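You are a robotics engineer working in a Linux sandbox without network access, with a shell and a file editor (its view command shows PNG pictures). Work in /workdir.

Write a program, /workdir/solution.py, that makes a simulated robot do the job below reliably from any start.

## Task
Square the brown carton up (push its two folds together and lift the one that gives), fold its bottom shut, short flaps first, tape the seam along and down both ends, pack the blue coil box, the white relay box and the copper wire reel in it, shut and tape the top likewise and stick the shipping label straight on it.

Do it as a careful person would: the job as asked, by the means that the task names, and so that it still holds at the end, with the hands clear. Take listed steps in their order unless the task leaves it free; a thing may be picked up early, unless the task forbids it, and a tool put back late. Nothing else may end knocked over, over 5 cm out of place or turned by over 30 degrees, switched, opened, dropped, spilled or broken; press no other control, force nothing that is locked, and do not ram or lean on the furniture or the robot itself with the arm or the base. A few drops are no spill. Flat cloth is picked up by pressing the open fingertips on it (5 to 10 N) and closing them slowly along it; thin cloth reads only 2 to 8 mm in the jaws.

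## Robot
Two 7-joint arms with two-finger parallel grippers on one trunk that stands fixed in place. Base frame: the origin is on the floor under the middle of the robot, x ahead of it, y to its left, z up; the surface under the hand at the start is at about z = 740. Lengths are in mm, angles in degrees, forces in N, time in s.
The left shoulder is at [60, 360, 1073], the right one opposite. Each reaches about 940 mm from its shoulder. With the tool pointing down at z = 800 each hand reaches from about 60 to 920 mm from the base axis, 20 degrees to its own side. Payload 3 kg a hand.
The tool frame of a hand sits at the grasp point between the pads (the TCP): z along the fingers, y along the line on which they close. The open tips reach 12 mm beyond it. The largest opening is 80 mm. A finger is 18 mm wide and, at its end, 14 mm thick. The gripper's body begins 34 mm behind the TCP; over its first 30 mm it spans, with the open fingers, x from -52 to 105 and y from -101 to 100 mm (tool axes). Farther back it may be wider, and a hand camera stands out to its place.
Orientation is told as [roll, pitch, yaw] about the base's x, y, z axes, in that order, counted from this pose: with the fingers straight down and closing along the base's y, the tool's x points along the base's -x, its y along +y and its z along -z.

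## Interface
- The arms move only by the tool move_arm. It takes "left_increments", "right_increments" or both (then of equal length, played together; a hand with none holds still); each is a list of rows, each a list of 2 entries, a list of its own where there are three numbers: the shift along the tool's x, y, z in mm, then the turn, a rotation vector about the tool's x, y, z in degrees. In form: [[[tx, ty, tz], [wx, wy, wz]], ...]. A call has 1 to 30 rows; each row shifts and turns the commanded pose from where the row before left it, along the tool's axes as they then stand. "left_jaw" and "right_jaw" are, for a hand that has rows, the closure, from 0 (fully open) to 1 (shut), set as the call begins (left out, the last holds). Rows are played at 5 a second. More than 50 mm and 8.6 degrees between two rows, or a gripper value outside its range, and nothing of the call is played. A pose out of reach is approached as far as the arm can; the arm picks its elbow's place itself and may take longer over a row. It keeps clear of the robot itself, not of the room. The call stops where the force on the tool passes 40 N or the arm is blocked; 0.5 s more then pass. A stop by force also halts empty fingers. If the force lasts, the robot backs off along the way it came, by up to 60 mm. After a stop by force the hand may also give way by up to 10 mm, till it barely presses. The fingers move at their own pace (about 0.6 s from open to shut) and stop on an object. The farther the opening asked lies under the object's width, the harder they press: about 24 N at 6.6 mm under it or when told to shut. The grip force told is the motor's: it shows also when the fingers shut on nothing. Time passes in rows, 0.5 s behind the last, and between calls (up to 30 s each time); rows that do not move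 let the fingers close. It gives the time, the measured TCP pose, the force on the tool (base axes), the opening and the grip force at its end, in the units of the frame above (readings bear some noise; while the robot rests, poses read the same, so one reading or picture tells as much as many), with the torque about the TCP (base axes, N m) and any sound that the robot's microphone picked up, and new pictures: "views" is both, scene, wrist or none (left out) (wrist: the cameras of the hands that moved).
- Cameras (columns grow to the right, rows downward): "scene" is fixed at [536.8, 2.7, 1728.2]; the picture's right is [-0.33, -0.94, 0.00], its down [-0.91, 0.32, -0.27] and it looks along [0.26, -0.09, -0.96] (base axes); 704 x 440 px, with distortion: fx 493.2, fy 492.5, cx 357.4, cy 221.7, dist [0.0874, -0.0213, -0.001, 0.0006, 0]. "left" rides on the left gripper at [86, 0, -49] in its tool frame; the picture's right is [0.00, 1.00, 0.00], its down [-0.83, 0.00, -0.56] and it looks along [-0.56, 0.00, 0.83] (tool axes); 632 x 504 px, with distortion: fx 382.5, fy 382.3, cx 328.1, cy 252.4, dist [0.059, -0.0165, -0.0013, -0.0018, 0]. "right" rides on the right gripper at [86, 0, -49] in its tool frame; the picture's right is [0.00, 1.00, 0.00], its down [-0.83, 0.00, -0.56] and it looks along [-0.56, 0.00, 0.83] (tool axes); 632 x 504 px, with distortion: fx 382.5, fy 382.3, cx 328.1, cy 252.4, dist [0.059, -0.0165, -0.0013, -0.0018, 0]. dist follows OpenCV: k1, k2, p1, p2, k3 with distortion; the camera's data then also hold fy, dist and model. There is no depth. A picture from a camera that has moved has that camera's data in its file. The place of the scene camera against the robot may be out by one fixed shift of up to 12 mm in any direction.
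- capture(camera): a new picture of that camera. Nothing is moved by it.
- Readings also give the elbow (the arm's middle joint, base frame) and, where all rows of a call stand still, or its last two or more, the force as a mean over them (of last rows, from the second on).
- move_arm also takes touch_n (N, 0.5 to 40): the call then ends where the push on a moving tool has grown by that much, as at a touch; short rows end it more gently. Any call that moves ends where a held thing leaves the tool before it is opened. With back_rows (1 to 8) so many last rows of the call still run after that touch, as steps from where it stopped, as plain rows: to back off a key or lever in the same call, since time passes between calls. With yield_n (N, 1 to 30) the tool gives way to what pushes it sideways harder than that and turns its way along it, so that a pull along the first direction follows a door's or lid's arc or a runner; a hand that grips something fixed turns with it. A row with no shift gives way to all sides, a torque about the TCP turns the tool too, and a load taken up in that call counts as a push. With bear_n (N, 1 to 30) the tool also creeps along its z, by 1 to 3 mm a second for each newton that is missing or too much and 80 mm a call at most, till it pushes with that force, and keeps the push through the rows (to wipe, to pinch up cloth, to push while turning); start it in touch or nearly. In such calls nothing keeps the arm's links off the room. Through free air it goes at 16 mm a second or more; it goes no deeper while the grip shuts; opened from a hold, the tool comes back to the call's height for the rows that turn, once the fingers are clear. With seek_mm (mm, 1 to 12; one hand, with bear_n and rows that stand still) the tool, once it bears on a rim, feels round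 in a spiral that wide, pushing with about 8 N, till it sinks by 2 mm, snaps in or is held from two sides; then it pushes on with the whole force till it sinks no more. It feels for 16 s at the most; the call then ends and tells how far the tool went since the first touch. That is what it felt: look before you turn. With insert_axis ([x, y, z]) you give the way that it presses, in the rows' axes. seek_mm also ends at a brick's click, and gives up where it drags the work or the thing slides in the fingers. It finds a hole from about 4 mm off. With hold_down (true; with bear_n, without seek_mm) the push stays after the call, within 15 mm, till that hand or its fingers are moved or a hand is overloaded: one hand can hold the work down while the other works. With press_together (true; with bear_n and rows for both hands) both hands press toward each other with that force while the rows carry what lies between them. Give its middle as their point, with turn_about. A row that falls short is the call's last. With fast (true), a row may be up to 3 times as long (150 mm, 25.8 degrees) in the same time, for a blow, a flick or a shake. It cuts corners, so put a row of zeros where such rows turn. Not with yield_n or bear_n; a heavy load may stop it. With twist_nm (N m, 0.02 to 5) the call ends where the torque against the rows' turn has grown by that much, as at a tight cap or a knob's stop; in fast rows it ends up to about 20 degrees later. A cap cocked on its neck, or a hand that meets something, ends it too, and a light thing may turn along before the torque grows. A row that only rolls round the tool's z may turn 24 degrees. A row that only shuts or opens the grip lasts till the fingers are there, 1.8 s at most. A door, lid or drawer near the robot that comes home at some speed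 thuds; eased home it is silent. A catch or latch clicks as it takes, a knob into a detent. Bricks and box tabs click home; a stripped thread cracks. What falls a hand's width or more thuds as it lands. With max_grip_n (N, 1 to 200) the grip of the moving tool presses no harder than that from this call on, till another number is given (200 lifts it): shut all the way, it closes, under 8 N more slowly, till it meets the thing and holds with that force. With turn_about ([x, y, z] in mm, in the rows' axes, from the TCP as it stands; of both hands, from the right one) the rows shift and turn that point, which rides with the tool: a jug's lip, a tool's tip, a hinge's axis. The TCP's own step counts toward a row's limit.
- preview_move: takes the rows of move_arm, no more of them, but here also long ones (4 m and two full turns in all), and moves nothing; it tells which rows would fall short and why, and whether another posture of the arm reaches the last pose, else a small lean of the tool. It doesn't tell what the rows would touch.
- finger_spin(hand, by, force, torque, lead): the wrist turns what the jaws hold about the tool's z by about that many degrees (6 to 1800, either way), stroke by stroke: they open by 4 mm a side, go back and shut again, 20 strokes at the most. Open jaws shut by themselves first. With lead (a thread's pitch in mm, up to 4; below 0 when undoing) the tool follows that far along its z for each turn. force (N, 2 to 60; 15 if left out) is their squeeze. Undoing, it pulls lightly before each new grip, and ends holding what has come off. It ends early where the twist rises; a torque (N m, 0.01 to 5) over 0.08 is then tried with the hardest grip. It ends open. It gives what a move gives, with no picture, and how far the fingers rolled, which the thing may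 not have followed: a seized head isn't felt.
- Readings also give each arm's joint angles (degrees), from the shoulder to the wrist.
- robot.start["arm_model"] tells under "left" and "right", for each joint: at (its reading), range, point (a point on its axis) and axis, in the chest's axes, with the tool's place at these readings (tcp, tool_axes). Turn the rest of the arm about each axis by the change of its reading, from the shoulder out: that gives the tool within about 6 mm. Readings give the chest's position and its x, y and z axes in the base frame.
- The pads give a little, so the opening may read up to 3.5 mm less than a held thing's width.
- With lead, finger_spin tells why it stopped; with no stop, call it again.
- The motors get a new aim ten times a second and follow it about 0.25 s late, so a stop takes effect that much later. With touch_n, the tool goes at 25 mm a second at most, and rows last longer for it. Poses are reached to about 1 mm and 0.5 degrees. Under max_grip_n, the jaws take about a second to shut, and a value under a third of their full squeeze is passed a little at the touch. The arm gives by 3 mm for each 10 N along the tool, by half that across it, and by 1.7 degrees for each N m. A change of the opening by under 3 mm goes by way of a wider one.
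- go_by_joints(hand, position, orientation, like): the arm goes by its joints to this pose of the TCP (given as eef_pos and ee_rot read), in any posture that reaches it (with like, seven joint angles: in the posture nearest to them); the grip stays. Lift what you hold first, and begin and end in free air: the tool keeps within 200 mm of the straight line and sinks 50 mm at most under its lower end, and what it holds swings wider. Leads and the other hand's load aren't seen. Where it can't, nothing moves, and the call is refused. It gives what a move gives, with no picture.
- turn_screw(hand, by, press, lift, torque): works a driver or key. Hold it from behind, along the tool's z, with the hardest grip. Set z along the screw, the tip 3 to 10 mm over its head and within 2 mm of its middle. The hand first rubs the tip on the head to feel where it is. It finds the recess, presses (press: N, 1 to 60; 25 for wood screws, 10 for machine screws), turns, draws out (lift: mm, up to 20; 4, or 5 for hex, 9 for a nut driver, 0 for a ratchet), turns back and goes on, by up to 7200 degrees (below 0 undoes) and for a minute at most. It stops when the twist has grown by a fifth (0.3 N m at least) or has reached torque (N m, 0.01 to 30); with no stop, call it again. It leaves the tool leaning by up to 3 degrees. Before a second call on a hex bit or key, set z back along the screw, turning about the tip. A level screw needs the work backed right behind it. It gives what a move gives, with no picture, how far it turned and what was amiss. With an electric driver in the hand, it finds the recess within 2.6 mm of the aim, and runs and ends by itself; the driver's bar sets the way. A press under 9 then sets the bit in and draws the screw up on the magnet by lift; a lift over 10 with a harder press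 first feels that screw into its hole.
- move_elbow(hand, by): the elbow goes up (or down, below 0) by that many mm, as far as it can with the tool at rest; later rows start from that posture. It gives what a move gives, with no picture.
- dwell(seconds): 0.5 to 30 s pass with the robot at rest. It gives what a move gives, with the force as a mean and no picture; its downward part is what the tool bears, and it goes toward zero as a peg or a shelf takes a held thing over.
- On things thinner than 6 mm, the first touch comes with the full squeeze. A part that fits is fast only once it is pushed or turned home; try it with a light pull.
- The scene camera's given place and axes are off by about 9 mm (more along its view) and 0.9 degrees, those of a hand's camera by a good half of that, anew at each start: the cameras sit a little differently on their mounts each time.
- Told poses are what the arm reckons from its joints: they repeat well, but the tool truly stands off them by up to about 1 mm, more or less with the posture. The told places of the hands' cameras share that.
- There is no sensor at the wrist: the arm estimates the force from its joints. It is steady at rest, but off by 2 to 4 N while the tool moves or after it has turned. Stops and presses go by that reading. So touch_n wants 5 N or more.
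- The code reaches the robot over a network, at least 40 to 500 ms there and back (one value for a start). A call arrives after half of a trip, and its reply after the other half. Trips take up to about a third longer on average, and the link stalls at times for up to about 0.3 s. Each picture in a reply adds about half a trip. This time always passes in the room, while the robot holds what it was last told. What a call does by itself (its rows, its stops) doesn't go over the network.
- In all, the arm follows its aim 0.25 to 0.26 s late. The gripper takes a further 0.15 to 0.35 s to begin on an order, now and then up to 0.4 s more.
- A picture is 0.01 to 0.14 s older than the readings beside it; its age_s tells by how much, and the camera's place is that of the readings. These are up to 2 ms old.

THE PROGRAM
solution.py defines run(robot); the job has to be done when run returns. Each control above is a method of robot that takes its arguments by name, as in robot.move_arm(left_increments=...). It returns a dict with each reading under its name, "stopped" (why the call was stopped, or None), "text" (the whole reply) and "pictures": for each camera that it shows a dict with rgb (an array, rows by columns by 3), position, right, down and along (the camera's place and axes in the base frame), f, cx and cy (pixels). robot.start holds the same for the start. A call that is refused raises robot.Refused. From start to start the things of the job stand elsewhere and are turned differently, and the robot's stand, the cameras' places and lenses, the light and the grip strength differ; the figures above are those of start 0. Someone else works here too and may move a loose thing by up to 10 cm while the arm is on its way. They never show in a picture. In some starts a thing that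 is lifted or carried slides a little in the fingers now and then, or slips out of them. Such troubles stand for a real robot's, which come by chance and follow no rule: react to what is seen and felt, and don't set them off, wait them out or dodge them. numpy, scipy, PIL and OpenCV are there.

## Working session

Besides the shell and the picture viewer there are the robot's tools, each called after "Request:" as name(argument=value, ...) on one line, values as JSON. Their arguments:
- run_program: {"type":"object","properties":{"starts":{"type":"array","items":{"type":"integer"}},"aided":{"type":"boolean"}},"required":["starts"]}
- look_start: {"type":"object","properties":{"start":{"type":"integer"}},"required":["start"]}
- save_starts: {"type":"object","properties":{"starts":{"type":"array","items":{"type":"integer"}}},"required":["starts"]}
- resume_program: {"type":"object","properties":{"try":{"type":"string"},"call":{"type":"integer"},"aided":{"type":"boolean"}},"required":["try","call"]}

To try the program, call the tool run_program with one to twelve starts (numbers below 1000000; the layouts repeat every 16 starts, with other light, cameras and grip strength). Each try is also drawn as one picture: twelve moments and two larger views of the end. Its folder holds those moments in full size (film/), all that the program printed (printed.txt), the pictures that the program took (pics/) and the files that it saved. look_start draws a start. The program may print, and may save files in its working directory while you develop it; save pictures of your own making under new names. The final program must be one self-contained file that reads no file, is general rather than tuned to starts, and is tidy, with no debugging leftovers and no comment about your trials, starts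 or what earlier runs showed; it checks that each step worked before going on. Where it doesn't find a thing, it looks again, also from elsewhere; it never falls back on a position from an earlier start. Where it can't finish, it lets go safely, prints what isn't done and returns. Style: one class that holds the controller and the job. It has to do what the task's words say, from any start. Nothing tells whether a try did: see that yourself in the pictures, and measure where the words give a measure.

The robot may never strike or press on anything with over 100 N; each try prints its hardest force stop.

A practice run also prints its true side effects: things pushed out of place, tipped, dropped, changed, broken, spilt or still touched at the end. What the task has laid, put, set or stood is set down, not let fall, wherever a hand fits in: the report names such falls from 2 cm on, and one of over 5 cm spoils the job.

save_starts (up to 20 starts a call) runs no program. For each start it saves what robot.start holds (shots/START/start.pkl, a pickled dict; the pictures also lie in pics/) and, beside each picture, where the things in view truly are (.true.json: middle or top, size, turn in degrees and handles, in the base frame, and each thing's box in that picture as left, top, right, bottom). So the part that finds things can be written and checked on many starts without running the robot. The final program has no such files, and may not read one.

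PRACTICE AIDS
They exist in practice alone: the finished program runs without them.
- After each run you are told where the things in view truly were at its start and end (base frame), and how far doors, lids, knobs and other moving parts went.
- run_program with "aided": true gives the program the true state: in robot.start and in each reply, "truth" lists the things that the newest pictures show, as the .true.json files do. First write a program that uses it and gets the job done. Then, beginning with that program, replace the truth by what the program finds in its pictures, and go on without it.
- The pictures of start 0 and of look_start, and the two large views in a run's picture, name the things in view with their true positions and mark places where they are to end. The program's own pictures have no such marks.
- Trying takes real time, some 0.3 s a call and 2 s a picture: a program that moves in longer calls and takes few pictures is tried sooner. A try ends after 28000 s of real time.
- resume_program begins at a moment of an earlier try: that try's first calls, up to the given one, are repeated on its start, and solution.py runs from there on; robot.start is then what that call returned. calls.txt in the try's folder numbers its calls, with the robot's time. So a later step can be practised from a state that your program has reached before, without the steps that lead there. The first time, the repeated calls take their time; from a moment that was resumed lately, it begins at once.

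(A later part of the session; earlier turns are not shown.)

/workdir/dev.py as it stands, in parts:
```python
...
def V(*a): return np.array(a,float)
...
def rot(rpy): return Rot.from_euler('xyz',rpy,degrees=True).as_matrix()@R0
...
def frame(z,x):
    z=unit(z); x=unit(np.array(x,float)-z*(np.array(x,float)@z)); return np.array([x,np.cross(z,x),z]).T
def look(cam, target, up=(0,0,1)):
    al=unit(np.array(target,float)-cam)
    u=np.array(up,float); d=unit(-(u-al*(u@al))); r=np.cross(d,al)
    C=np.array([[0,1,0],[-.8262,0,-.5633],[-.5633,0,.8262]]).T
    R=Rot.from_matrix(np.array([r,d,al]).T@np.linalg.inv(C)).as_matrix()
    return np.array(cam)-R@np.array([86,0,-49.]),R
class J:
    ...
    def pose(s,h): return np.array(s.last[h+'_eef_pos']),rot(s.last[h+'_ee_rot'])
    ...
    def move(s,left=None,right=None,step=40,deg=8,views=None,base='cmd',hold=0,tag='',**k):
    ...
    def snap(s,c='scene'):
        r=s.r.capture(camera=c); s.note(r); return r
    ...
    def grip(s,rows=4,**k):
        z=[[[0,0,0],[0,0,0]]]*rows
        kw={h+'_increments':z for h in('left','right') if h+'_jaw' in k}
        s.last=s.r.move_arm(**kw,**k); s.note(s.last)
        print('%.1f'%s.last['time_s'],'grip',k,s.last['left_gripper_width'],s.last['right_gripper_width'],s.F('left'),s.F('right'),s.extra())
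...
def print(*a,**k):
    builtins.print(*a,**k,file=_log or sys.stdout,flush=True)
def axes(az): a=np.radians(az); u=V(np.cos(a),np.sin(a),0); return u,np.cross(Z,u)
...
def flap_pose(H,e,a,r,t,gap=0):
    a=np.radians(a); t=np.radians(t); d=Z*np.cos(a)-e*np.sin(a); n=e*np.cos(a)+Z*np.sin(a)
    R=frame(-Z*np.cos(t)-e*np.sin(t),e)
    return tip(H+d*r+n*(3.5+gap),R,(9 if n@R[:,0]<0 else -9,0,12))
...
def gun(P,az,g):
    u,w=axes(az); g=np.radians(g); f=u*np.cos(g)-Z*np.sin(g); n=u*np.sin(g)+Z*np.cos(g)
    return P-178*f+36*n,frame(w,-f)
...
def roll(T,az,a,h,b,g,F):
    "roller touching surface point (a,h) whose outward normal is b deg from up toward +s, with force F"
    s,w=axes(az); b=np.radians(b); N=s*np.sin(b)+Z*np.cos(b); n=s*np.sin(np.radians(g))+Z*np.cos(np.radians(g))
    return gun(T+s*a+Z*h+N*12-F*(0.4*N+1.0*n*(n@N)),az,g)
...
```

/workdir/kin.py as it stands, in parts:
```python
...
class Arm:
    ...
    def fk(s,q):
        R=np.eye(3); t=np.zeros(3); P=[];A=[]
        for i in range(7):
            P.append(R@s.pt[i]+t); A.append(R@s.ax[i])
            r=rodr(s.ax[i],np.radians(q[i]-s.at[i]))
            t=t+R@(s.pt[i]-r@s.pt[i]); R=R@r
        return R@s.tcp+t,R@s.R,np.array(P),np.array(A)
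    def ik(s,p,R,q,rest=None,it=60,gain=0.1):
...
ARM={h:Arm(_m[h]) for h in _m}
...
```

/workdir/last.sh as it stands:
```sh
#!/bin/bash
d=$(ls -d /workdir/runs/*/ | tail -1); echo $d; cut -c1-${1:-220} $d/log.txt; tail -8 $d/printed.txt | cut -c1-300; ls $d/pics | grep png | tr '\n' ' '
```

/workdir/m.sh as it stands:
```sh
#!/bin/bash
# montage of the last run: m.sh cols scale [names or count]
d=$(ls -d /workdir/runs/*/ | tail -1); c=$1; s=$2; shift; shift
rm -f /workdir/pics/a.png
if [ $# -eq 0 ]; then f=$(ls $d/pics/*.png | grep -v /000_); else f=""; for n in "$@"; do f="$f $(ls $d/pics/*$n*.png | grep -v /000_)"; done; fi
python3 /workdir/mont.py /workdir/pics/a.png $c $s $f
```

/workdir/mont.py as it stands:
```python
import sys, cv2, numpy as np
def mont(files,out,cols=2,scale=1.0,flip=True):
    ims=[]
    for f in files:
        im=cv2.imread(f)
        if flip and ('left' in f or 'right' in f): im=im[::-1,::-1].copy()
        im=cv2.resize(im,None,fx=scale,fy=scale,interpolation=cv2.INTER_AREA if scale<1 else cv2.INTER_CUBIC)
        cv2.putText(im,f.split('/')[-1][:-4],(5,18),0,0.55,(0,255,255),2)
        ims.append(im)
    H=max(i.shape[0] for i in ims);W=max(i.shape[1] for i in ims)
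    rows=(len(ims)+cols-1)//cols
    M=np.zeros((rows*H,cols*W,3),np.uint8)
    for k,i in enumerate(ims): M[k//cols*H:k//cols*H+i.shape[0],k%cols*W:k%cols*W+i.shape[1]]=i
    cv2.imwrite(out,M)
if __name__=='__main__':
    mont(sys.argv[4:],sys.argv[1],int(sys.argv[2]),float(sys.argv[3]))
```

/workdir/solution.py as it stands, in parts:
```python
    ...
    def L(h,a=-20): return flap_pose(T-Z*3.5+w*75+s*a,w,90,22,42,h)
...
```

Request:
resume_program(try="038_start9", call=222, aided=true)

```text
start 9: the program ran to its end; ended at 547 s after 31 calls; force stops 0; side effects: none; picture: runs/039_start9/film.png
truly, at the start (base frame, mm): brown carton middle [694.0, -136.0, 742.0], turned -81.0 degrees; blue coil box middle [724.0, 60.0, 758.0], turned -120.0 degrees; brown carton inside top [650.0, -143.0, 818.0], turned -81.0 degrees; white relay box middle [668.0, 259.0, 757.0], turned 141.0 degrees; copper wire reel middle [762.0, 212.0, 760.0], turned -32.0 degrees; shipping label middle [864.0, 142.0, 815.0], turned -114.0 degrees; brown carton left bottom flap middle [604.0, -115.0, 748.0], turned to 0.0 degrees (shut 90.0, open 0.0); brown carton front bottom flap middle [606.0, -150.0, 742.0], turned to 0.0 degrees (shut 90.0, open 0.0); brown carton back bottom flap middle [629.0, -298.0, 751.0], turned to 0.0 degrees (shut 90.0, open 0.0); brown carton left wall middle [688.0, -101.0, 748.0], turned to 2.0 degrees (shut 90.0, open 0.0); masking tape middle [790.0, 355.0, 752.0], turned -90.0 degrees; brown carton back wall middle [717.0, -284.0, 751.0], turned to 178.0 degrees (shut 90.0, open 0.0); label feeder middle [894.0, 129.0, 777.0], turned -114.0 degrees; brown carton left top flap middle [772.0, -88.0, 748.0], turned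 to 0.0 degrees (shut 90.0, open 0.0); brown carton front top flap middle [781.0, -122.0, 742.0], turned to 0.0 degrees (shut 90.0, open 0.0); brown carton back top flap middle [805.0, -270.0, 751.0], turned to 0.0 degrees (shut 90.0, open 0.0)
truly, at the end (base frame, mm): brown carton middle [642.0, -186.0, 792.0], turned 148.0 degrees; shipping label middle [864.0, 142.0, 815.0], turned -114.0 degrees; brown carton right top flap middle [618.0, -79.0, 839.0], turned to 90.0 degrees (shut 90.0, open 0.0); brown carton back top flap middle [698.0, -85.0, 843.0], turned to 90.3 degrees (shut 90.0, open 0.0); brown carton right wall middle [585.0, -60.0, 792.0], turned to 87.4 degrees (shut 90.0, open 0.0); brown carton back wall middle [718.0, -53.0, 792.0], turned to 92.6 degrees (shut 90.0, open 0.0); masking tape middle [790.0, 355.0, 752.0], turned -90.0 degrees; red tape gun middle [763.0, -504.0, 769.0], turned -8.0 degrees; label feeder middle [894.0, 129.0, 777.0], turned -114.0 degrees; brown carton right bottom flap middle [618.0, -79.0, 745.0], turned to 89.7 degrees (shut 90.0, open 0.0); brown carton front top flap middle [662.0, -154.0, 843.0], turned to 90.3 degrees (shut 90.0, open 0.0); brown carton left top flap middle [741.0, -160.0, 839.0], turned to 90.0 degrees (shut 90.0, open 0.0)
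truly, parts that move: brown carton left bottom flap turns from 90 (shut) to 0 (open) degrees: 0 at the start, 0 to 89.8 on the way, 89.7 at the end; brown carton front bottom flap turns from 90 (shut) to 0 (open) degrees: 0 at the start, 0 to 90.1 on the way, 90 at the end; brown carton back bottom flap turns from 90 (shut) to 0 (open) degrees: 0 at the start, 0 to 90 on the way, 90 at the end; brown carton left wall turns from 90 (shut) to 0 (open) degrees: 2 at the start, 2 to 87.4 on the way, 87.4 at the end; brown carton back wall turns from 90 (shut) to 0 (open) degrees: 178 at the start, 92.6 to 178 on the way, 92.6 at the end; brown carton left top flap turns from 90 (shut) to 0 (open) degrees: 0 at the start, -60.9 to 124.3 on the way, 90 at the end; brown carton front top flap turns from 90 (shut) to 0 (open) degrees: 0 at the start, -61.4 to 90.6 on the way, 90.3 at the end; brown carton back top flap turns from 90 (shut) to 0 (open) degrees: 0 at the start, -60.1 to 90.3 on the way, 90.3 at the end
```

```bash
cd /workdir; ./last.sh 150 | sed 's/ [a-z]bf=[0-9]*//g; s/ [a-z]w=[0-9]*//g'; tail -1 $(ls -d runs/*/ | tail -1)/calls.txt; ./m.sh 3 0.8 right left $(ls $(ls -d runs/*/ | tail -1)/pics | grep scene.png | tail -1 | cut -c1-3)_scene
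```

```text
/workdir/runs/039_start9/
[ 680.5 -121.5    0. ] -32.3
472.5  l at [602.4 -81.3 858.6] err [-0.1  0.  11.8] 0.3 F [-2.9 -0.7 17.5] w 43.7  
475.2  r at [ 720.1 -518.2  769.4] err [0.7 1.7 0.4] 0.5 F [0.  1.5 1.3] w 60.3  
477.5 grip {'right_jaw': 1} 43.7 21.8 [-1.8 -1.2 18.6] [0.3 1.1 1.8] 
486.7  r at [ 823.2 -210.9  956.2] err [-0.8  1.3  2.6] 0.3 F [0.1 0.5 0.8] w 21.8  
    q [48.6, 40.4, -6.8, 116.9, 12.5, -22.3, -0.4] [-50.3, 86.9, 79.8, 94.6, 38.6, 17.5, 50.7]
488.7  r at [ 805.4 -200.5  956.9] err [ 0.8 -0.5  3.5] 1.3 F [ 4.7 -0.4  0.5] w 21.8  {'heard': 'rip'}
    Fs,Fw,Fz [4.4 2.1 0.1] Tw -0.83
    C[643.0, -188.0, 792.0] y148 t90 btf=90 ftf=90 ltf=90 rtf=90
492.0  r at [ 800.2 -196.5 1029.2] err [-0.3  0.9  3. ] 0.4 F [ 2.6 -0.8  0.7] w 22.2  {'heard': 'rip, snap, rip'}
    Fs,Fw,Fz [2.7 0.8 0.8] Tw -0.30
    C[642.0, -188.0, 792.0] y148 t90 btf=90 ftf=90 ltf=90 rtf=90
499.4  r at [ 640.6  -96.9 1034.1] err [-1.6  0.4  3.1] 0.3 F [ 0.  -0.3 -0.9] w 21.8  
    Fs,Fw,Fz [ 0.3 -0.4 -1. ] Tw 0.01
    C[643.0, -188.0, 792.0] y148 t90 btf=90 ftf=90 ltf=90 rtf=90
503.3  l at [693.4 -62.9 901.3] err [ 0.8  2.  -0.1] 0.7 F [-0.7 -1.7 -1.2] w 39.6  {'heard': 'rip'}
    C[641.0, -187.0, 792.0] y148 t90 btf=88 ftf=88 ltf=89 rtf=89
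504.9  l at [693.6 -63.1 860. ] err [1.  1.8 7.6] 0.2 F [-8.   0.3 16.8] w 38.9  
    C[641.0, -187.0, 792.0] y148 t90 btf=89 ftf=88 ltf=89 rtf=89
    q [-9.5, 84.8, 72.1, 60.4, -33.0, 69.9, -86.7] [-58.2, 99.6, 91.5, 135.3, 15.3, -20.2, 42.1]
508.4  r at [ 562.6  -48.1 1020.7] err [ 80.4 -52.   29.7] 12.9 F [2.1 1.  4.5] w 21.8  {'right hand out of reach, approached as far as the arm can': 
    Fs,Fw,Fz [0. 0. 0.] Tw -0.07
    C[641.0, -187.0, 792.0] y148 t90 btf=89 ftf=89 ltf=89 rtf=89
509.4  r at [ 558.2  -45.6 1017.7] err [ 75.4 -49.1  98.3] 11.3 F [ 0.6 -0.2  8.6] w 21.8  {'right hand out of reach, approached as far as the arm can
    Fs,Fw,Fz [0. 0. 0.] Tw -0.73
    C[641.0, -187.0, 792.0] y148 t90 btf=89 ftf=89 ltf=89 rtf=89
    q [-9.4, 84.8, 72.0, 60.3, -33.0, 69.9, -86.7] [-54.3, 98.6, 83.4, 145.9, -5.7, -32.8, 45.5]
510.4  r at [ 551.1  -42.  1013.8] err [ 60.  -40.3  87.3] 6.3 F [ 0.6 -0.3 11.8] w 22.2  {'right hand out of reach, approached as far as the arm can'
    Fs,Fw,Fz [0. 0. 0.] Tw -0.98
    C[641.0, -187.0, 792.0] y148 t90 btf=89 ftf=89 ltf=89 rtf=89
511.7  r at [ 545.   -38.3 1008.4] err [ 44.6 -30.7  75. ] 3.3 F [ 0.5  0.1 10.2] w 22.9  {'right hand out of reach, approached as far as the arm can'
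    Fs,Fw,Fz [0. 0. 0.] Tw -0.94
    C[641.0, -187.0, 792.0] y148 t90 btf=90 ftf=90 ltf=89 rtf=89
512.7  r at [ 539.9  -37.1 1002.1] err [ 29.8 -23.3  62.7] 3.9 F [ 1.8  1.9 12.7] w 24.1  {'right hand out of reach, approached as far as the arm can'
    Fs,Fw,Fz [0. 0. 0.] Tw -1.07
    C[641.0, -187.0, 792.0] y148 t90 btf=90 ftf=90 ltf=89 rtf=89
513.5  r at [ 539.3  -36.9 1001.1] err [ 19.2 -16.8  56.6] 6.9 F [ 0.1  0.8 13.7] w 24.4  {'right hand out of reach, approached as far as the arm can'
    Fs,Fw,Fz [0. 0. 0.] Tw -1.12
    C[641.0, -187.0, 792.0] y148 t90 btf=90 ftf=90 ltf=89 rtf=89
514.4  r at [539.5 -36.3 999.1] err [ 9.1 -9.7 50.3] 10.1 F [ 0.5 -0.1 12.5] w 24.8  {'right hand out of reach, approached as far as the arm can': 'ro
    Fs,Fw,Fz [0. 0. 0.] Tw -1.07
    C[641.0, -187.0, 792.0] y148 t90 btf=90 ftf=90 ltf=89 rtf=89
515.4  r at [534.5 -33.9 993. ] err [ 60.9 -43.2  34.3] 9.5 F [ 0.2  0.5 12.6] w 26.3  {'right hand out of reach, approached as far as the arm can': '
    Fs,Fw,Fz [0. 0. 0.] Tw -1.16
    C[641.0, -187.0, 792.0] y148 t90 btf=90 ftf=90 ltf=89 rtf=89
516.3  l at [696.  -58.8 862.9] err [  96.  -258.8 -187.1] 126.4 F [-1.5 -3.3 -1.3] w 39.6  {'right hand out of reach, approached as far as the arm ca
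516.3  r at [529.8 -34.9 994.7] err [-189.6  485.   195.7] 110.7 F [1.1 1.1 8.5] w 26.3  {'right hand out of reach, approached as far as the arm can':
    q [-9.6, 84.4, 72.0, 60.1, -32.7, 70.7, -86.7] [-54.3, 97.9, 77.5, 148.2, -15.3, -32.8, 52.5]
529.2  r at [ 717.1 -514.4  768.6] err [-2.3  5.5 -0.4] 1.8 F [-4.   9.1 20.3] w 21.8  
532.2 grip {'right_jaw': 0.25} 39.6 59.9 [-2.1 -1.5 -1.4] [0.5 3.2 0.5] 
533.8  r at [ 718.9 -519.6  958. ] err [ -0.5   0.3 -11. ] 1.5 F [1.7 1.7 0.2] w 59.9  
537.8  r at [ 788.6 -223.8  899.5] err [-1.1  1.1 -8.3] 1.5 F [1.6 3.2 3.9] w 59.9  
541.3  r at [ 521.6 -560.6 1043.3] err [ 1.6 -0.6 -6.7] 1.2 F [1.5 2.7 0.7] w 59.9  
544.5  l at [563.6 -46.6 900.4] err [-0.1  1.   0.9] 0.2 F [ 0.2 -1.6 -1.4] w 39.6  
546.8  l at [ 600.   201.1 1050.5] err [0.  1.1 0.5] 0.3 F [ 1.7  0.4 -2.9] w 39.6  
290_left.png 291_scene.png 318_scene.png 319_right.png 321_left.png 323_scene.png 253 546.9 s capture
```

View /workdir/pics/a.png

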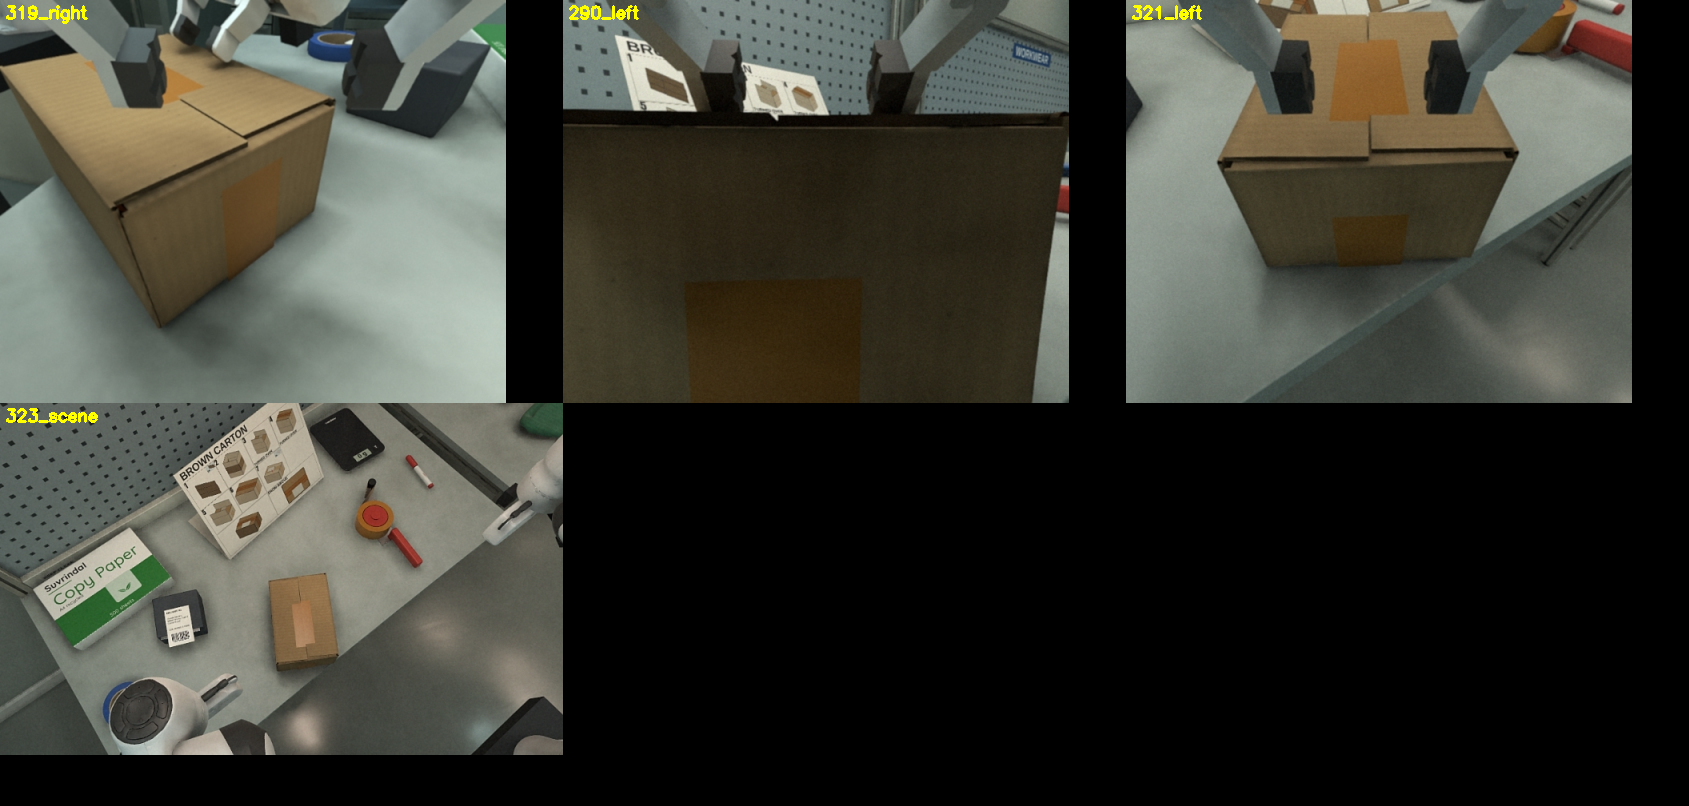

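```bash
cd /workdir; for n in 029 030 031 032; do echo "## $n"; grep -v '^    C\[\|gun in hand' runs/${n}_start9/log.txt | cut -c1-150 | head -24; done | cut -c1-150 | grep -v "^{\|^\['" | head -75; python3 -c "
import kin; print(kin.ARM['right'].rng.T)"
```

```text
## 029
197.1  l at [623.4 -92.8 932.4] err [-0.2  0.   6.4] 0.4 F [-0.5 -2.5 19.2] w 43.7  
197.1  r at [ 520.3 -560.2 1049.3] err [ 0.3 -0.2 -0.7] 0.4 F [2.4 2.7 1.3] w 60.3  
[ 702.2 -133.5    0. ] -29.0
200.1  r at [ 719.8 -517.8  768.9] err [ 0.4  1.1 -0.1] 0.2 F [1.1 2.  2.4] w 60.3  
202.3 grip {'right_jaw': 1} 43.7 21.8 [ 0.7 -3.3 18.9] [0.9 3.2 0.2] 
204.7  r at [ 719.9 -518.3  968.4] err [ 0.5  0.6 -0.6] 0.5 F [ 0.4  0.4 -2.4] w 21.8  
211.1  r at [ 858.4 -219.3 1119. ] err [-1.   1.4 -0.6] 0.4 F [ 0.5  0.1 -1.4] w 21.8  
    q [14.2, 35.1, 21.4, 101.8, -101.3, 8.4, 93.0] [-39.3, 54.3, 61.5, 82.2, 65.9, 38.3, 58.0]
213.3  r at [ 850.1 -214.9 1044.4] err [-0.6  0.9 -0.2] 0.2 F [-0.7  0.1 -0.1] w 21.8  
## 030
214.8  r at [ 842.  -213.6 1044.6] err [-0.3 -0.4 -0. ] 0.4 F [ 1.7  0.3 -1. ] w 21.8  
    Fs,Fw,Fz [ 1.1  0.7 -0.7] Tw -0.05
216.2  r at [ 835.6 -209.7 1044.5] err [ 0.3 -0.5 -0.1] 0.4 F [ 1.6  0.2 -0.4] w 21.8  
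    Fs,Fw,Fz [1.  0.5 0.2] Tw -0.13
217.7  r at [ 832.3 -207.5 1045.2] err [ 0.5 -0.3  0.6] 0.8 F [ 3.8 -0.9 -0.2] w 21.8  
    Fs,Fw,Fz [ 3.5  1.  -0.4] Tw -0.54
219.1  r at [ 829.8 -206.6 1045. ] err [ 1.4 -1.3  0.4] 1.4 F [ 5.1 -1.6  0.3] w 21.8  
    Fs,Fw,Fz [5.1 0.9 0.2] Tw -0.79
221.1  r at [ 829.  -206.6 1069.6] err [ 0.6 -1.3 -0. ] 1.4 F [ 5.9 -2.3 -0.7] w 21.8  {'heard': 'rip'}
    Fs,Fw,Fz [ 5.8  0.8 -1.2] Tw -0.73
223.2  r at [ 823.9 -203.6 1097. ] err [ 1.  -1.4  0.4] 0.9 F [ 2.6 -3.5 -0.9] w 22.2  {'heard': 'rip'}
    Fs,Fw,Fz [ 4.2 -1.5 -1.3] Tw -0.56
226.2  r at [ 782.4 -179.2 1110.6] err [-0.7  0.4  2.8] 0.4 F [ 2.3 -1.   6. ] w 21.8  {'heard': 'rip'}
    Fs,Fw,Fz [2.6 0.2 6.1] Tw -0.32
229.2  r at [ 724.  -146.4 1107.5] err [-0.7  0.2  2.5] 0.3 F [ 1.1 -0.9  6.9] w 21.8  {'heard': 'rip'}
    Fs,Fw,Fz [ 1.6 -0.3  6.8] Tw -0.21
232.5  r at [ 663.4 -112.8 1104.9] err [-1.  -0.3  1.9] 0.6 F [ 1.5 -0.5  8.1] w 21.8  {'heard': 'rip, rip'}
    Fs,Fw,Fz [1.8 0.  8.5] Tw -0.51
: [290.0, 271.1, 1287.1]
right_eef_pos: [663.4, -112.8, 1104.9]
right_ee_rot: [90.6, 64.5, -28.7]
right_wrist_force: [1.5, -0.5, 8.1]
right_mean force: [1.62, -0.87, 8.51]
right_wrist_torque: [-0.55, -0.28, -0.11]
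## 031
233.8  l at [614.8 -87.  946.1] err [  0.2   1.1 -11.3] 0.7 F [-0.5 -3.2 -1.7] w 43.7  
237.7  l at [711.2 -75.2 963. ] err [  0.3   1.2 -12.4] 0.6 F [-4.  -2.3 -0.6] w 40.0  
    q [-6.1, 82.3, 81.3, 51.7, -37.3, 78.6, -79.2] [-61.2, 51.6, 88.8, 120.3, 101.2, 21.0, -3.7]
239.6  l at [711.5 -74.8 933.9] err [0.6 1.6 7.5] 0.7 F [-10.6   0.4  35.3] w 39.2  
    q [-6.6, 84.1, 79.7, 53.1, -36.9, 75.7, -80.9] [-61.1, 51.6, 88.7, 120.3, 101.1, 21.1, -3.9]
245.7  r at [ 524.3  -34.2 1080.4] err [-0.7 -0.5  0.8] 0.2 F [-0.1 -0.1  7. ] w 21.8  {'heard': 'rip, rip, rip'}
    Fs,Fw,Fz [0.1 0.2 6.4] Tw -0.43
    bbf=90 bw=92 fbf=90 lbf=90 ltf=0 lw=87 rbf=90 rw=87
248.3  r at [ 501.1  -20.8 1062.2] err [-1.1 -0.1  2.1] 1.0 F [-0.6  1.8 11.3] w 22.6  
    Fs,Fw,Fz [-1.3  1.3 11. ] Tw -0.97
    bbf=90 bw=92 fbf=90 lbf=90 ltf=0 lw=87 rbf=90 rw=87
250.9  r at [ 501.   -20.6 1010.6] err [-1.   0.   3.1] 3.8 F [ 0.  -0.6 15.1] w 30.0  {'heard': 'rip'}
    Fs,Fw,Fz [ 0.5 -0.3 15.1] Tw -2.12
    bbf=90 bw=92 fbf=90 lbf=90 ltf=0 lw=87 rbf=90 rw=87
    q [-6.6, 84.0, 79.6, 52.8, -36.8, 75.8, -81.1] [-55.9, 33.0, 83.3, 143.4, 138.4, 45.9, -59.8]
253.2  r at [ 517.3  -29.7 1026.3] err [-2.9  1.2  4.4] 4.1 F [-6.1  1.7 19.6] w 31.1  
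    Fs,Fw,Fz [-5.7 -1.2 19.2] Tw -2.30
255.0  r at [ 529.4  -36.1 1038.4] err [-5.4  3.1  7.7] 5.2 F [-14.3   2.   28.4] w 31.4  
    Fs,Fw,Fz [-13.9  -5.6  28.8] Tw -2.89
256.2  r at [ 536.6  -39.  1043.6] err [-13.6   8.9   5.9] 9.9 F [-1.1 -1.1  7. ] w 31.1 stopped in row 3 (right hand): the force on the tool passed i
## 032
247.7  r at [ 503.   -22.7 1074. ] err [-1.3 -0.8 -1. ] 0.7 F [1.2 0.7 0. ] w 21.8  
    Fs,Fw,Fz [1.2 1.2 0.4] Tw 0.11
249.6  r at [ 495.7  -18.7 1065.5] err [-1.6 -0.7  0.5] 0.4 F [-1.2  1.4  2.2] w 21.8  
    Fs,Fw,Fz [-1.6  0.6  2.2] Tw 0.12
252.5  r at [ 496.5  -18.7 1010.5] err [-1.5 -0.3  0.1] 0.9 F [-0.2  2.3  0.7] w 22.6  {'heard': 'rip'}
    Fs,Fw,Fz [-1.7  1.8  0.4] Tw 0.50
    q [-6.5, 84.0, 79.6, 52.9, -36.8, 75.7, -81.0] [-56.4, 33.9, 84.3, 143.8, 139.2, 45.1, -56.5]
254.9  r at [ 514.1  -28.7 1024.4] err [-1.9 -0.1  0. ] 1.0 F [-2.5  2.2 -0.8] w 22.6  {'heard': 'snap'}
    Fs,Fw,Fz [-3.6  0.7 -0.1] Tw 0.52
257.7  r at [ 492.8  -16.6 1021.6] err [-0.4 -1.  -0.3] 0.4 F [ 1.5  0.  -0.6] w 22.6  
    Fs,Fw,Fz [ 1.5 -0.2 -1.2] Tw 0.05
259.9  r at [ 458.3    2.6 1021.4] err [-0.1 -1.5 -0.5] 0.3 F [0.9 0.  1.3] w 22.6  
    Fs,Fw,Fz [1.  0.5 1.1] Tw 0.01
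[[-164.  -99. -164.    6. -164.  -33. -209.]
 [ 164.   99.  164.  174.  164.  179.  119.]]
```

```bash
cd /workdir; cat >> kin.py <<'EOF'
def sweep(h,p,R,q0,n=60,st=4):
    a=ARM[h]; big=Arm.__new__(Arm); big.__dict__=dict(a.__dict__); big.rng=a.rng*0+[-400,400]
    q,e,d=big.ik(np.array(p,float),R,q0,None,200); out=[]
    for sg in(1,-1):
        qq=q.copy(); prev=None; L=[]
        for i in range(n):
            pc,Rc,P,A=big.fk(qq); L.append((qq.copy(),P[3].copy()))
            nv=np.linalg.svd(np.vstack([np.cross(A,pc-P).T/300,A.T]))[2][-1]
            if prev is None: nv*=sg*np.sign(nv[2])
            elif nv@prev<0: nv=-nv
            prev=nv; qq=big.ik(np.array(p,float),R,qq+nv*st,None,20)[0]
        out=L[::-1]+out[1:] if sg==-1 else L
    return [(q,el,np.min(np.minimum(q-a.rng[:,0],a.rng[:,1]-q))) for q,el in out]
EOF
python3 - <<'EOF'
from dev import *
import kin
np.set_printoptions(precision=0)
az=-30; s,w=axes(az)
for top in (845,):
  T=V(680,-120,top)
  for nm,(a,h,g) in dict(far=(126,-60,88),mid=(0,12,65),edge=(-105,12,46),near=(-125,-70,40),cut=(-125,-70,52)).items():
    p,R=gun(T+s*a+Z*h,az,g); print(nm,top,p)
    for q,el,m in kin.sweep('right',p,R,[-55,50,85,120,100,25,0],56,5)[::9]:
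        if el[2]>950 and el[1]<-300: print('   ',q,el,round(m))
EOF
```

```text
far 845 [ 815. -198.  964.]
    [  1.  43.  -0.  93. 113.  69.  38.] [ 335. -355. 1249.] 51
    [-23.  48.  31.  92.  98.  54.  34.] [ 336. -429. 1233.] 51
    [-40.  62.  58.  92.  77.  37.  35.] [ 334. -501. 1182.] 37
    [-49.  81.  77.  95.  48.  21.  46.] [ 327. -545. 1105.] 18
    [-52.  95.  84.  98.  14.  14.  68.] [ 318. -557. 1036.] 4
    [-53. 108.  89.  98. -22.  15.  92.] [ 308. -549.  975.] -9
mid 845 [ 643.  -99. 1034.]
    [ 17.  13.  -4. 129. 127.  66.   5.] [ 207. -321. 1362.] 37
    [-14.  15.  28. 128. 124.  60.   2.] [ 217. -358. 1359.] 40
    [-42.  25.  59. 127. 119.  50.  -4.] [ 234. -422. 1342.] 45
    [-57.  50.  79. 124. 111.  29. -16.] [ 266. -525. 1266.] 49
    [-58.  79.  91. 119. 109.   4. -34.] [ 293. -580. 1134.] 20
    [-56.  93.  95. 111. 131.  -7. -67.] [ 305. -575. 1066.] 6
    [ -55.   95.   91.  106.  161.   -9. -100.] [ 310. -569. 1047.] 3
    [ -55.   96.   85.  105.  191.   -9. -133.] [ 309. -568. 1035.] -27
    [ -56.   97.   81.  110.  221.   -8. -166.] [ 303. -571. 1020.] -57
    [ -59.  105.   81.  117.  247.   -1. -199.] [ 287. -575.  978.] -83
edge 845 [ 504.  -19. 1010.]
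    [ 53.   3. -24. 147. 145.  65. -26.] [ 143. -306. 1384.] 19
    [ 21.   3.   7. 147. 145.  64. -27.] [ 148. -314. 1384.] 19
    [-11.   4.  39. 146. 144.  63. -29.] [ 153. -324. 1384.] 20
    [-42.  10.  70. 146. 143.  60. -33.] [ 171. -355. 1380.] 21
    [-56.  37.  84. 142. 139.  43. -54.] [ 239. -477. 1320.] 25
    [-58.  66.  86. 138. 144.  26. -82.] [ 285. -563. 1194.] 20
    [ -59.   89.   85.  134.  160.   16. -116.] [ 294. -587. 1074.] 4
    [ -60.  105.   82.  132.  181.   13. -152.] [ 281. -582.  981.] -17
near 845 [474.  -1. 917.]
    [-16.  24.  44. 146. 144.  67. -55.] [ 253. -354. 1336.] 20
    [-40.  45.  65. 143. 139.  53. -71.] [ 299. -462. 1271.] 25
    [-52.  74.  72. 139. 138.  34. -95.] [ 315. -555. 1135.] 25
    [ -58.  100.   74.  134.  148.   19. -126.] [ 289. -579.  996.] -1
cut 845 [501. -17. 937.]
    [  7.  16.  21. 145. 144.  70. -31.] [ 216. -313. 1356.] 20
    [-24.  24.  50. 144. 140.  63. -40.] [ 247. -375. 1341.] 24
    [-46.  47.  69. 141. 135.  47. -57.] [ 290. -485. 1268.] 29
    [-55.  76.  76. 136. 137.  28. -81.] [ 305. -568. 1131.] 23
    [ -59.   99.   77.  131.  151.   14. -114.] [ 288. -583. 1004.] 0
```

```bash
cd /workdir
grep ' 48[5-9]\.' runs/039_start9/calls.txt; cat > solution.py <<'EOF'
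import sys; sys.path.insert(0,'/workdir')
from dev import *
from dev import print
def run(robot):
    j=J(robot); az=-32.3; s,w=axes(az); T=V(680.5,-121.5,844.75)
    j.last=robot.move_elbow(hand='right',by=150); print(j.last['right_elbow']); j.q(); j.cmd['right']=j.pose('right')
    def go(pts,**k):
        j.move(right=[gun(T+s*a+Z*h,az,g) for a,h,g in pts],step=8,deg=4,hold=3,**k)
        F=np.array(j.last.get('right_mean force',[0,0,0])); print('    ',pts[-1],'Fs,Fw,Fz',V(F@s,F@w,F[2]),'Tw %.2f'%(np.array(j.last['right_wrist_torque'])@w))
    go([(135,-60,88)]); go([(124,-60,88)]); go([(115,-60,88)])
    for h in(-45,-30,-15,-3): go([(115,h,88)])
    for b in np.radians([30,60,90]): go([(113.5+2*np.cos(b),-3+10*np.sin(b),86-b*6)])
    go([(105,7,75)]); go([(60,7,68)]); go([(0,7,65)]); j.q(); j.snap()
EOF
```

```text
228 486.7 s move_arm
229 488.7 s move_arm
```

Request:
resume_program(try="039_start9", call=228)

```text
start 9: the program ran to its end; ended at 513 s after 15 calls; force stops 0; side effects: sp carton back top is still touched; sp carton front top is still touched; sp gun is still touched; picture: runs/040_start9/film.png
truly, at the start (base frame, mm): brown carton middle [694.0, -136.0, 742.0], turned -81.0 degrees; blue coil box middle [724.0, 60.0, 758.0], turned -120.0 degrees; brown carton inside top [650.0, -143.0, 818.0], turned -81.0 degrees; white relay box middle [668.0, 259.0, 757.0], turned 141.0 degrees; copper wire reel middle [762.0, 212.0, 760.0], turned -32.0 degrees; shipping label middle [864.0, 142.0, 815.0], turned -114.0 degrees; brown carton left bottom flap middle [604.0, -115.0, 748.0], turned to 0.0 degrees (shut 90.0, open 0.0); brown carton front bottom flap middle [606.0, -150.0, 742.0], turned to 0.0 degrees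 (shut 90.0, open 0.0); brown carton back bottom flap middle [629.0, -298.0, 751.0], turned to 0.0 degrees (shut 90.0, open 0.0); brown carton left wall middle [688.0, -101.0, 748.0], turned to 2.0 degrees (shut 90.0, open 0.0); masking tape middle [790.0, 355.0, 752.0], turned -90.0 degrees; brown carton back wall middle [717.0, -284.0, 751.0], turned to 178.0 degrees (shut 90.0, open 0.0); label feeder middle [894.0, 129.0, 777.0], turned -114.0 degrees; brown carton left top flap middle [772.0, -88.0, 748.0], turned to 0.0 degrees (shut 90.0, open 0.0); brown carton front top flap middle [781.0, -122.0, 742.0], turned to 0.0 degrees (shut 90.0, open 0.0); brown carton back top flap middle [805.0, -270.0, 751.0], turned to 0.0 degrees (shut 90.0, open 0.0)
truly, at the end (base frame, mm): brown carton middle [642.0, -188.0, 792.0], turned 148.0 degrees; shipping label middle [864.0, 142.0, 815.0], turned -114.0 degrees; brown carton right top flap middle [620.0, -80.0, 839.0], turned to 90.0 degrees (shut 90.0, open 0.0); red tape gun middle [674.0, -115.0, 1004.0], turned -32.0 degrees; brown carton right wall middle [587.0, -61.0, 792.0], turned to 87.4 degrees (shut 90.0, open 0.0); brown carton front top flap middle [663.0, -156.0, 843.0], turned to 90.3 degrees (shut 90.0, open 0.0); brown carton back top flap middle [699.0, -87.0, 843.0], turned to 90.3 degrees (shut 90.0, open 0.0); brown carton back wall middle [719.0, -55.0, 792.0], turned to 92.6 degrees (shut 90.0, open 0.0); brown carton left top flap middle [742.0, -162.0, 839.0], turned to 90.0 degrees (shut 90.0, open 0.0); label feeder middle [894.0, 129.0, 777.0], turned -114.0 degrees
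truly, parts that move: brown carton left bottom flap turns from 90 (shut) to 0 (open) degrees: 0 at the start, 0 to 0 on the way, 0 at the end; brown carton front bottom flap turns from 90 (shut) to 0 (open) degrees: 0 at the start, 0 to 90 on the way, 90 at the end; brown carton back bottom flap turns from 90 (shut) to 0 (open) degrees: 0 at the start, 0 to 0 on the way, 0 at the end; brown carton left wall turns from 90 (shut) to 0 (open) degrees: 2 at the start, 2 to 87.4 on the way, 87.4 at the end; brown carton back wall turns from 90 (shut) to 0 (open) degrees: 178 at the start, 92.6 to 178 on the way, 92.6 at the end; brown carton left top flap turns from 90 (shut) to 0 (open) degrees: 0 at the start, 0 to 90 on the way, 90 at the end; brown carton front top flap turns from 90 (shut) to 0 (open) degrees: 0 at the start, 0 to 90.3 on the way, 90.3 at the end; brown carton back top flap turns from 90 (shut) to 0 (open) degrees: 0 at the start, 0 to 90.3 on the way, 90.3 at the end
```

```bash
cd /workdir; ./last.sh 150; tail -1 $(ls -d runs/*/ | tail -1)/calls.txt
```

```text
/workdir/runs/040_start9/
[339.1, -447.0, 1218.8]
    q [48.6, 40.4, -6.9, 116.9, 12.6, -22.3, -0.4] [-26.8, 51.3, 36.2, 90.3, 95.9, 50.9, 32.9]
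490.4  r at [ 819.5 -209.6  963.6] err [-0.3 -0.1 -0.3] 0.2 F [ 0.3  1.1 -1. ] w 21.8  
     (135, -60, 88) Fs,Fw,Fz [ 0.2  0.7 -1. ] Tw -0.11
492.0  r at [ 810.6 -203.5  963.3] err [ 0.1  0.2 -0.6] 0.2 F [ 0.9 -0.3 -0.5] w 21.8  
     (124, -60, 88) Fs,Fw,Fz [ 1.4  0.4 -0.2] Tw -0.04
493.7  r at [ 804.2 -200.1  964.3] err [ 1.3 -1.2  0.4] 1.5 F [ 5.8 -4.6 -1.8] w 21.8  {'heard': 'rip'}
     (115, -60, 88) Fs,Fw,Fz [ 7.2 -0.6 -1.5] Tw -0.81
495.3  r at [ 803.8 -200.1  979.1] err [ 0.9 -1.2  0.2] 1.3 F [ 6.  -2.3 -1.3] w 22.2  {'heard': 'snap, rip'}
     (115, -45, 88) Fs,Fw,Fz [ 6.3  1.4 -1.3] Tw -0.78
496.9  r at [ 803.6 -200.2  993.8] err [ 0.7 -1.3 -0.1] 1.3 F [ 5.  -2.2 -0.2] w 22.2  {'heard': 'rip'}
     (115, -30, 88) Fs,Fw,Fz [ 5.2  1.  -0.9] Tw -0.73
498.6  r at [ 803.9 -199.8 1008.9] err [ 1.  -0.9  0. ] 1.3 F [ 3.4 -2.4 -2. ] w 22.2  {'heard': 'rip'}
     (115, -15, 88) Fs,Fw,Fz [ 4.2 -0.  -2.1] Tw -0.72
500.2  r at [ 804.  -199.9 1020.6] err [ 1.1 -1.  -0.3] 1.2 F [ 3.1 -2.8 -1.8] w 22.2  
     (115, -3, 88) Fs,Fw,Fz [ 4.2 -0.6 -1.5] Tw -0.62
502.1  r at [ 790.  -190.7 1028.1] err [ 0.6 -0.4  0.3] 0.7 F [ 1.6 -2.1  1.4] w 22.2  
     (np.float64(115.23205080756888), np.float64(1.9999999999999991), np.float64(82.8584073464102)) Fs,Fw,Fz [ 2.9 -0.5  1.1] Tw -0.54
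503.7  r at [ 780.4 -185.1 1032.2] err [ 0.  -0.5  0.2] 0.4 F [ 2.  -1.8 -0.2] w 22.2  {'heard': 'rip'}
     (np.float64(114.5), np.float64(5.6602540378443855), np.float64(79.7168146928204)) Fs,Fw,Fz [ 2.2 -0.4 -0.6] Tw -0.36
505.4  r at [ 771.5 -178.8 1033.1] err [ 0.4 -0.  -0.1] 0.5 F [ 3.5 -2.2  1.6] w 21.8  
     (np.float64(113.5), np.float64(7.0), np.float64(76.57522203923062)) Fs,Fw,Fz [3.8 0.2 1.1] Tw -0.47
507.0  r at [ 761.1 -172.6 1034.4] err [ 1.4 -1.   1.4] 1.5 F [ 5.1 -3.2  4.3] w 22.2  
     (105, 7, 75) Fs,Fw,Fz [6.1 0.1 4.1] Tw -0.94
510.0  r at [ 703.2 -135.  1032. ] err [0.1 0.8 1.7] 0.3 F [ 1.  -0.6  7.6] w 22.9  {'heard': 'rip'}
     (60, 7, 68) Fs,Fw,Fz [1.5 0.  7.2] Tw -0.42
513.0  r at [ 645.1  -98.4 1028.9] err [0.6 0.3 0.6] 0.6 F [ 3.8 -0.6  6.8] w 22.9  {'heard': 'rip, rip'}
     (0, 7, 65) Fs,Fw,Fz [3.2 1.1 6.8] Tw -0.52
    q [48.5, 40.4, -6.8, 116.9, 12.5, -22.4, -0.4] [-32.5, 20.3, 48.6, 127.4, 124.1, 53.4, -4.7]
314_scene.png 243 513.2 s capture
```

```bash
cd /workdir; python3 - <<'EOF'
import cv2
a=cv2.imread('runs/040_start9/pics/314_scene.png')[150:400,250:520]
b=cv2.imread('runs/039_start9/pics/319_right.png')[100:400,150:450]
a=cv2.resize(a,None,fx=2.4,fy=2.4,interpolation=cv2.INTER_CUBIC); b=cv2.resize(b,(600,600))
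cv2.imwrite('pics/a.png',cv2.hconcat([a,b]))
EOF
```

```text
(no output)
```

View /workdir/pics/a.png

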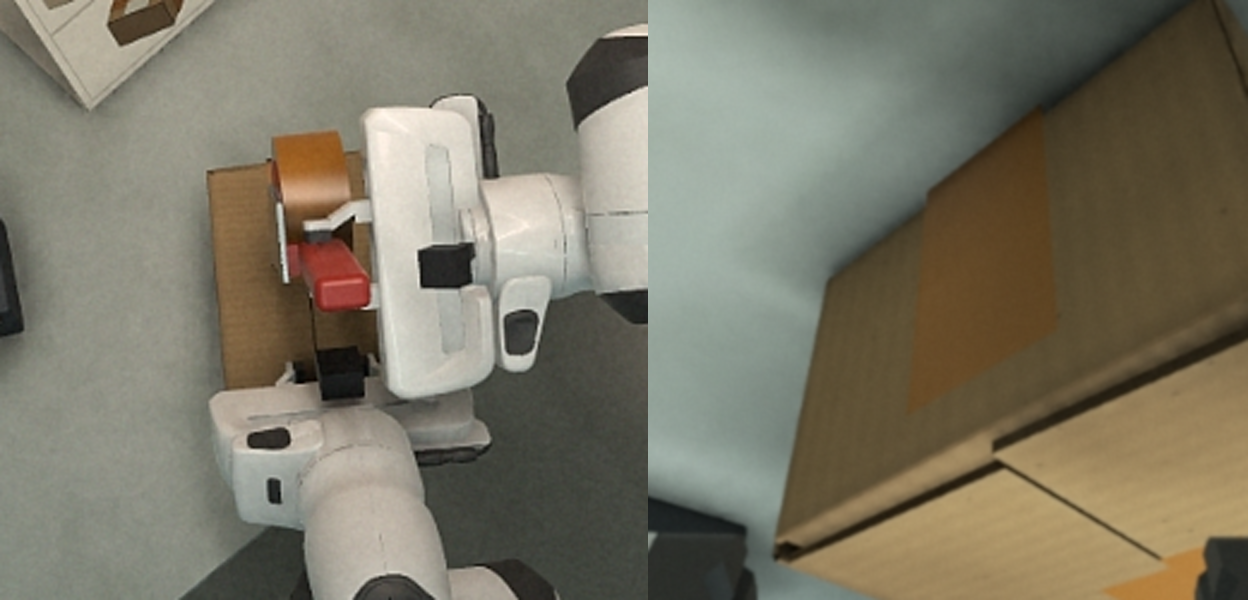

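```bash
cd /workdir; ls runs/033_start9/pics/*.png | tr '\n' ' '; python3 - <<'EOF'
import cv2,glob
f=sorted(glob.glob('runs/033_start9/pics/*left.png'))[-1]; a=cv2.imread(f)
sc=sorted(glob.glob('runs/033_start9/pics/*scene.png'))
b=cv2.imread(sc[-3])[170:380,270:500]; b=cv2.resize(b,(552,504),interpolation=cv2.INTER_CUBIC)
cv2.imwrite('pics/a.png',cv2.hconcat([a,b]))
EOF
```

```text
runs/033_start9/pics/188_scene.png runs/033_start9/pics/189_left.png runs/033_start9/pics/196_scene.png runs/033_start9/pics/202_scene.png runs/033_start9/pics/208_scene.png runs/033_start9/pics/210_scene.png 
```

View /workdir/pics/a.png

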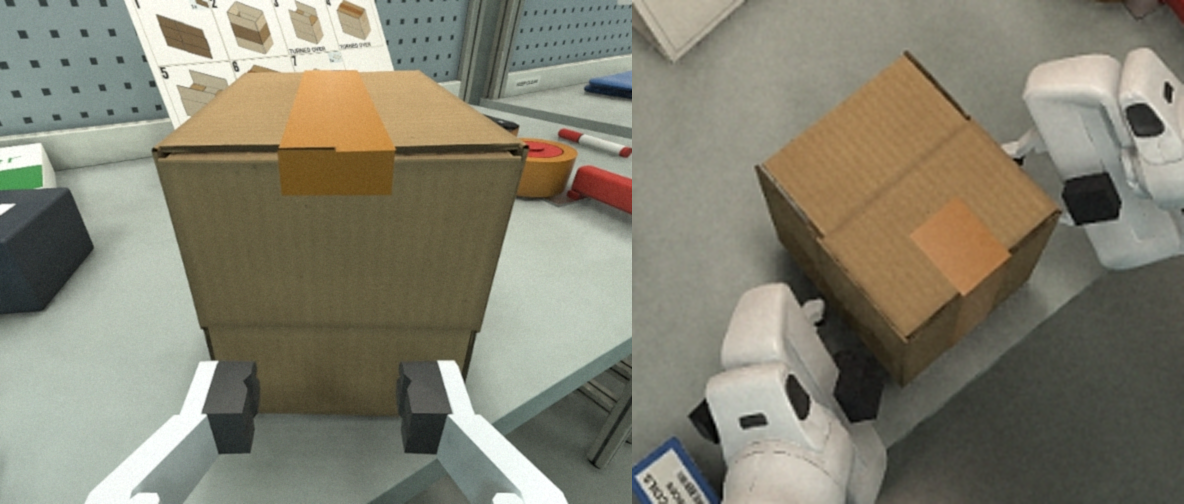

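```bash
cd /workdir; cat > solution.py <<'EOF'
import sys; sys.path.insert(0,'/workdir')
from dev import *
from dev import print
def run(robot):
    j=J(robot); az=-32.3; s,w=axes(az); T=V(680.5,-121.5,844.75)
    j.cmd['right']=gun(T+Z*7,az,65)
    def rep():
        F=np.array(j.last.get('right_mean force',[0,0,0])); print('    Fs,Fw,Fz',V(F@s,F@w,F[2]),'Tw %.2f'%(np.array(j.last['right_wrist_torque'])@w))
    def go(pts,**k):
        j.move(right=[roll(T,az,*p) for p in pts],step=8,deg=4,hold=3,**k); rep()
    p,R=j.pose('left'); j.cmd['left']=(p-Z*12,R)
    def L(h,a=-20): return flap_pose(T-Z*3.5+w*75+s*a,w,90,22,42,h)
    j.move(left=[(p+Z*25-s*10,R),(p+Z*40+w*110-s*20,R),L(40)],left_jaw=.5)
    j.move(left=L(-7),step=10)
    go([(-50,0,0,55,7),(-105,0,0,46,7)]); go([(-113.5,0,-b,45-b/18,6) for b in (0,20,40,60,75,90)])
    go([(-113.5,-25,-90,40,7),(-113.5,-75,-90,40,7)]); j.q()
    for g in(43,46,49,52,56,60):
        go([(-113.5,-75,-90,g,6)])
        if 'snap' in str(j.last.get('heard')): break
    go([(-135,-72,-90,g,0),(-175,-60,-90,g,0)])
    p,R=j.pose('left'); f,_=axes(-8); P=V(719.8,-518.5,769); Rg=frame(-Z,-f)
    j.move(right=[gun(T-s*180-w*60+Z*100,az,48),(P+Z*260,Rg),(P+Z*30,Rg)],left=[(p+Z*50+w*30,R),(V(600,200,1050),rot([0,0,0])),(V(600,200,1050),rot([0,0,0]))],step=35,deg=7); j.q()
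    j.move(right=(P,Rg),step=10,hold=1); j.grip(right_jaw=.25); j.move(right=(P+Z*200,Rg))
    j.move(right=look(T+s*220-w*90+Z*90,T+s*113-Z*40,up=-Z),views='wrist')
    j.move(right=(V(520,-560,1050),rot([0,0,0])))
    j.move(left=look(T-s*230+Z*90,T-s*113-Z*40,up=-Z),views='wrist')
    j.move(left=(V(600,200,1050),rot([0,0,0]))); j.snap()
EOF
```

```text
(no output)
```

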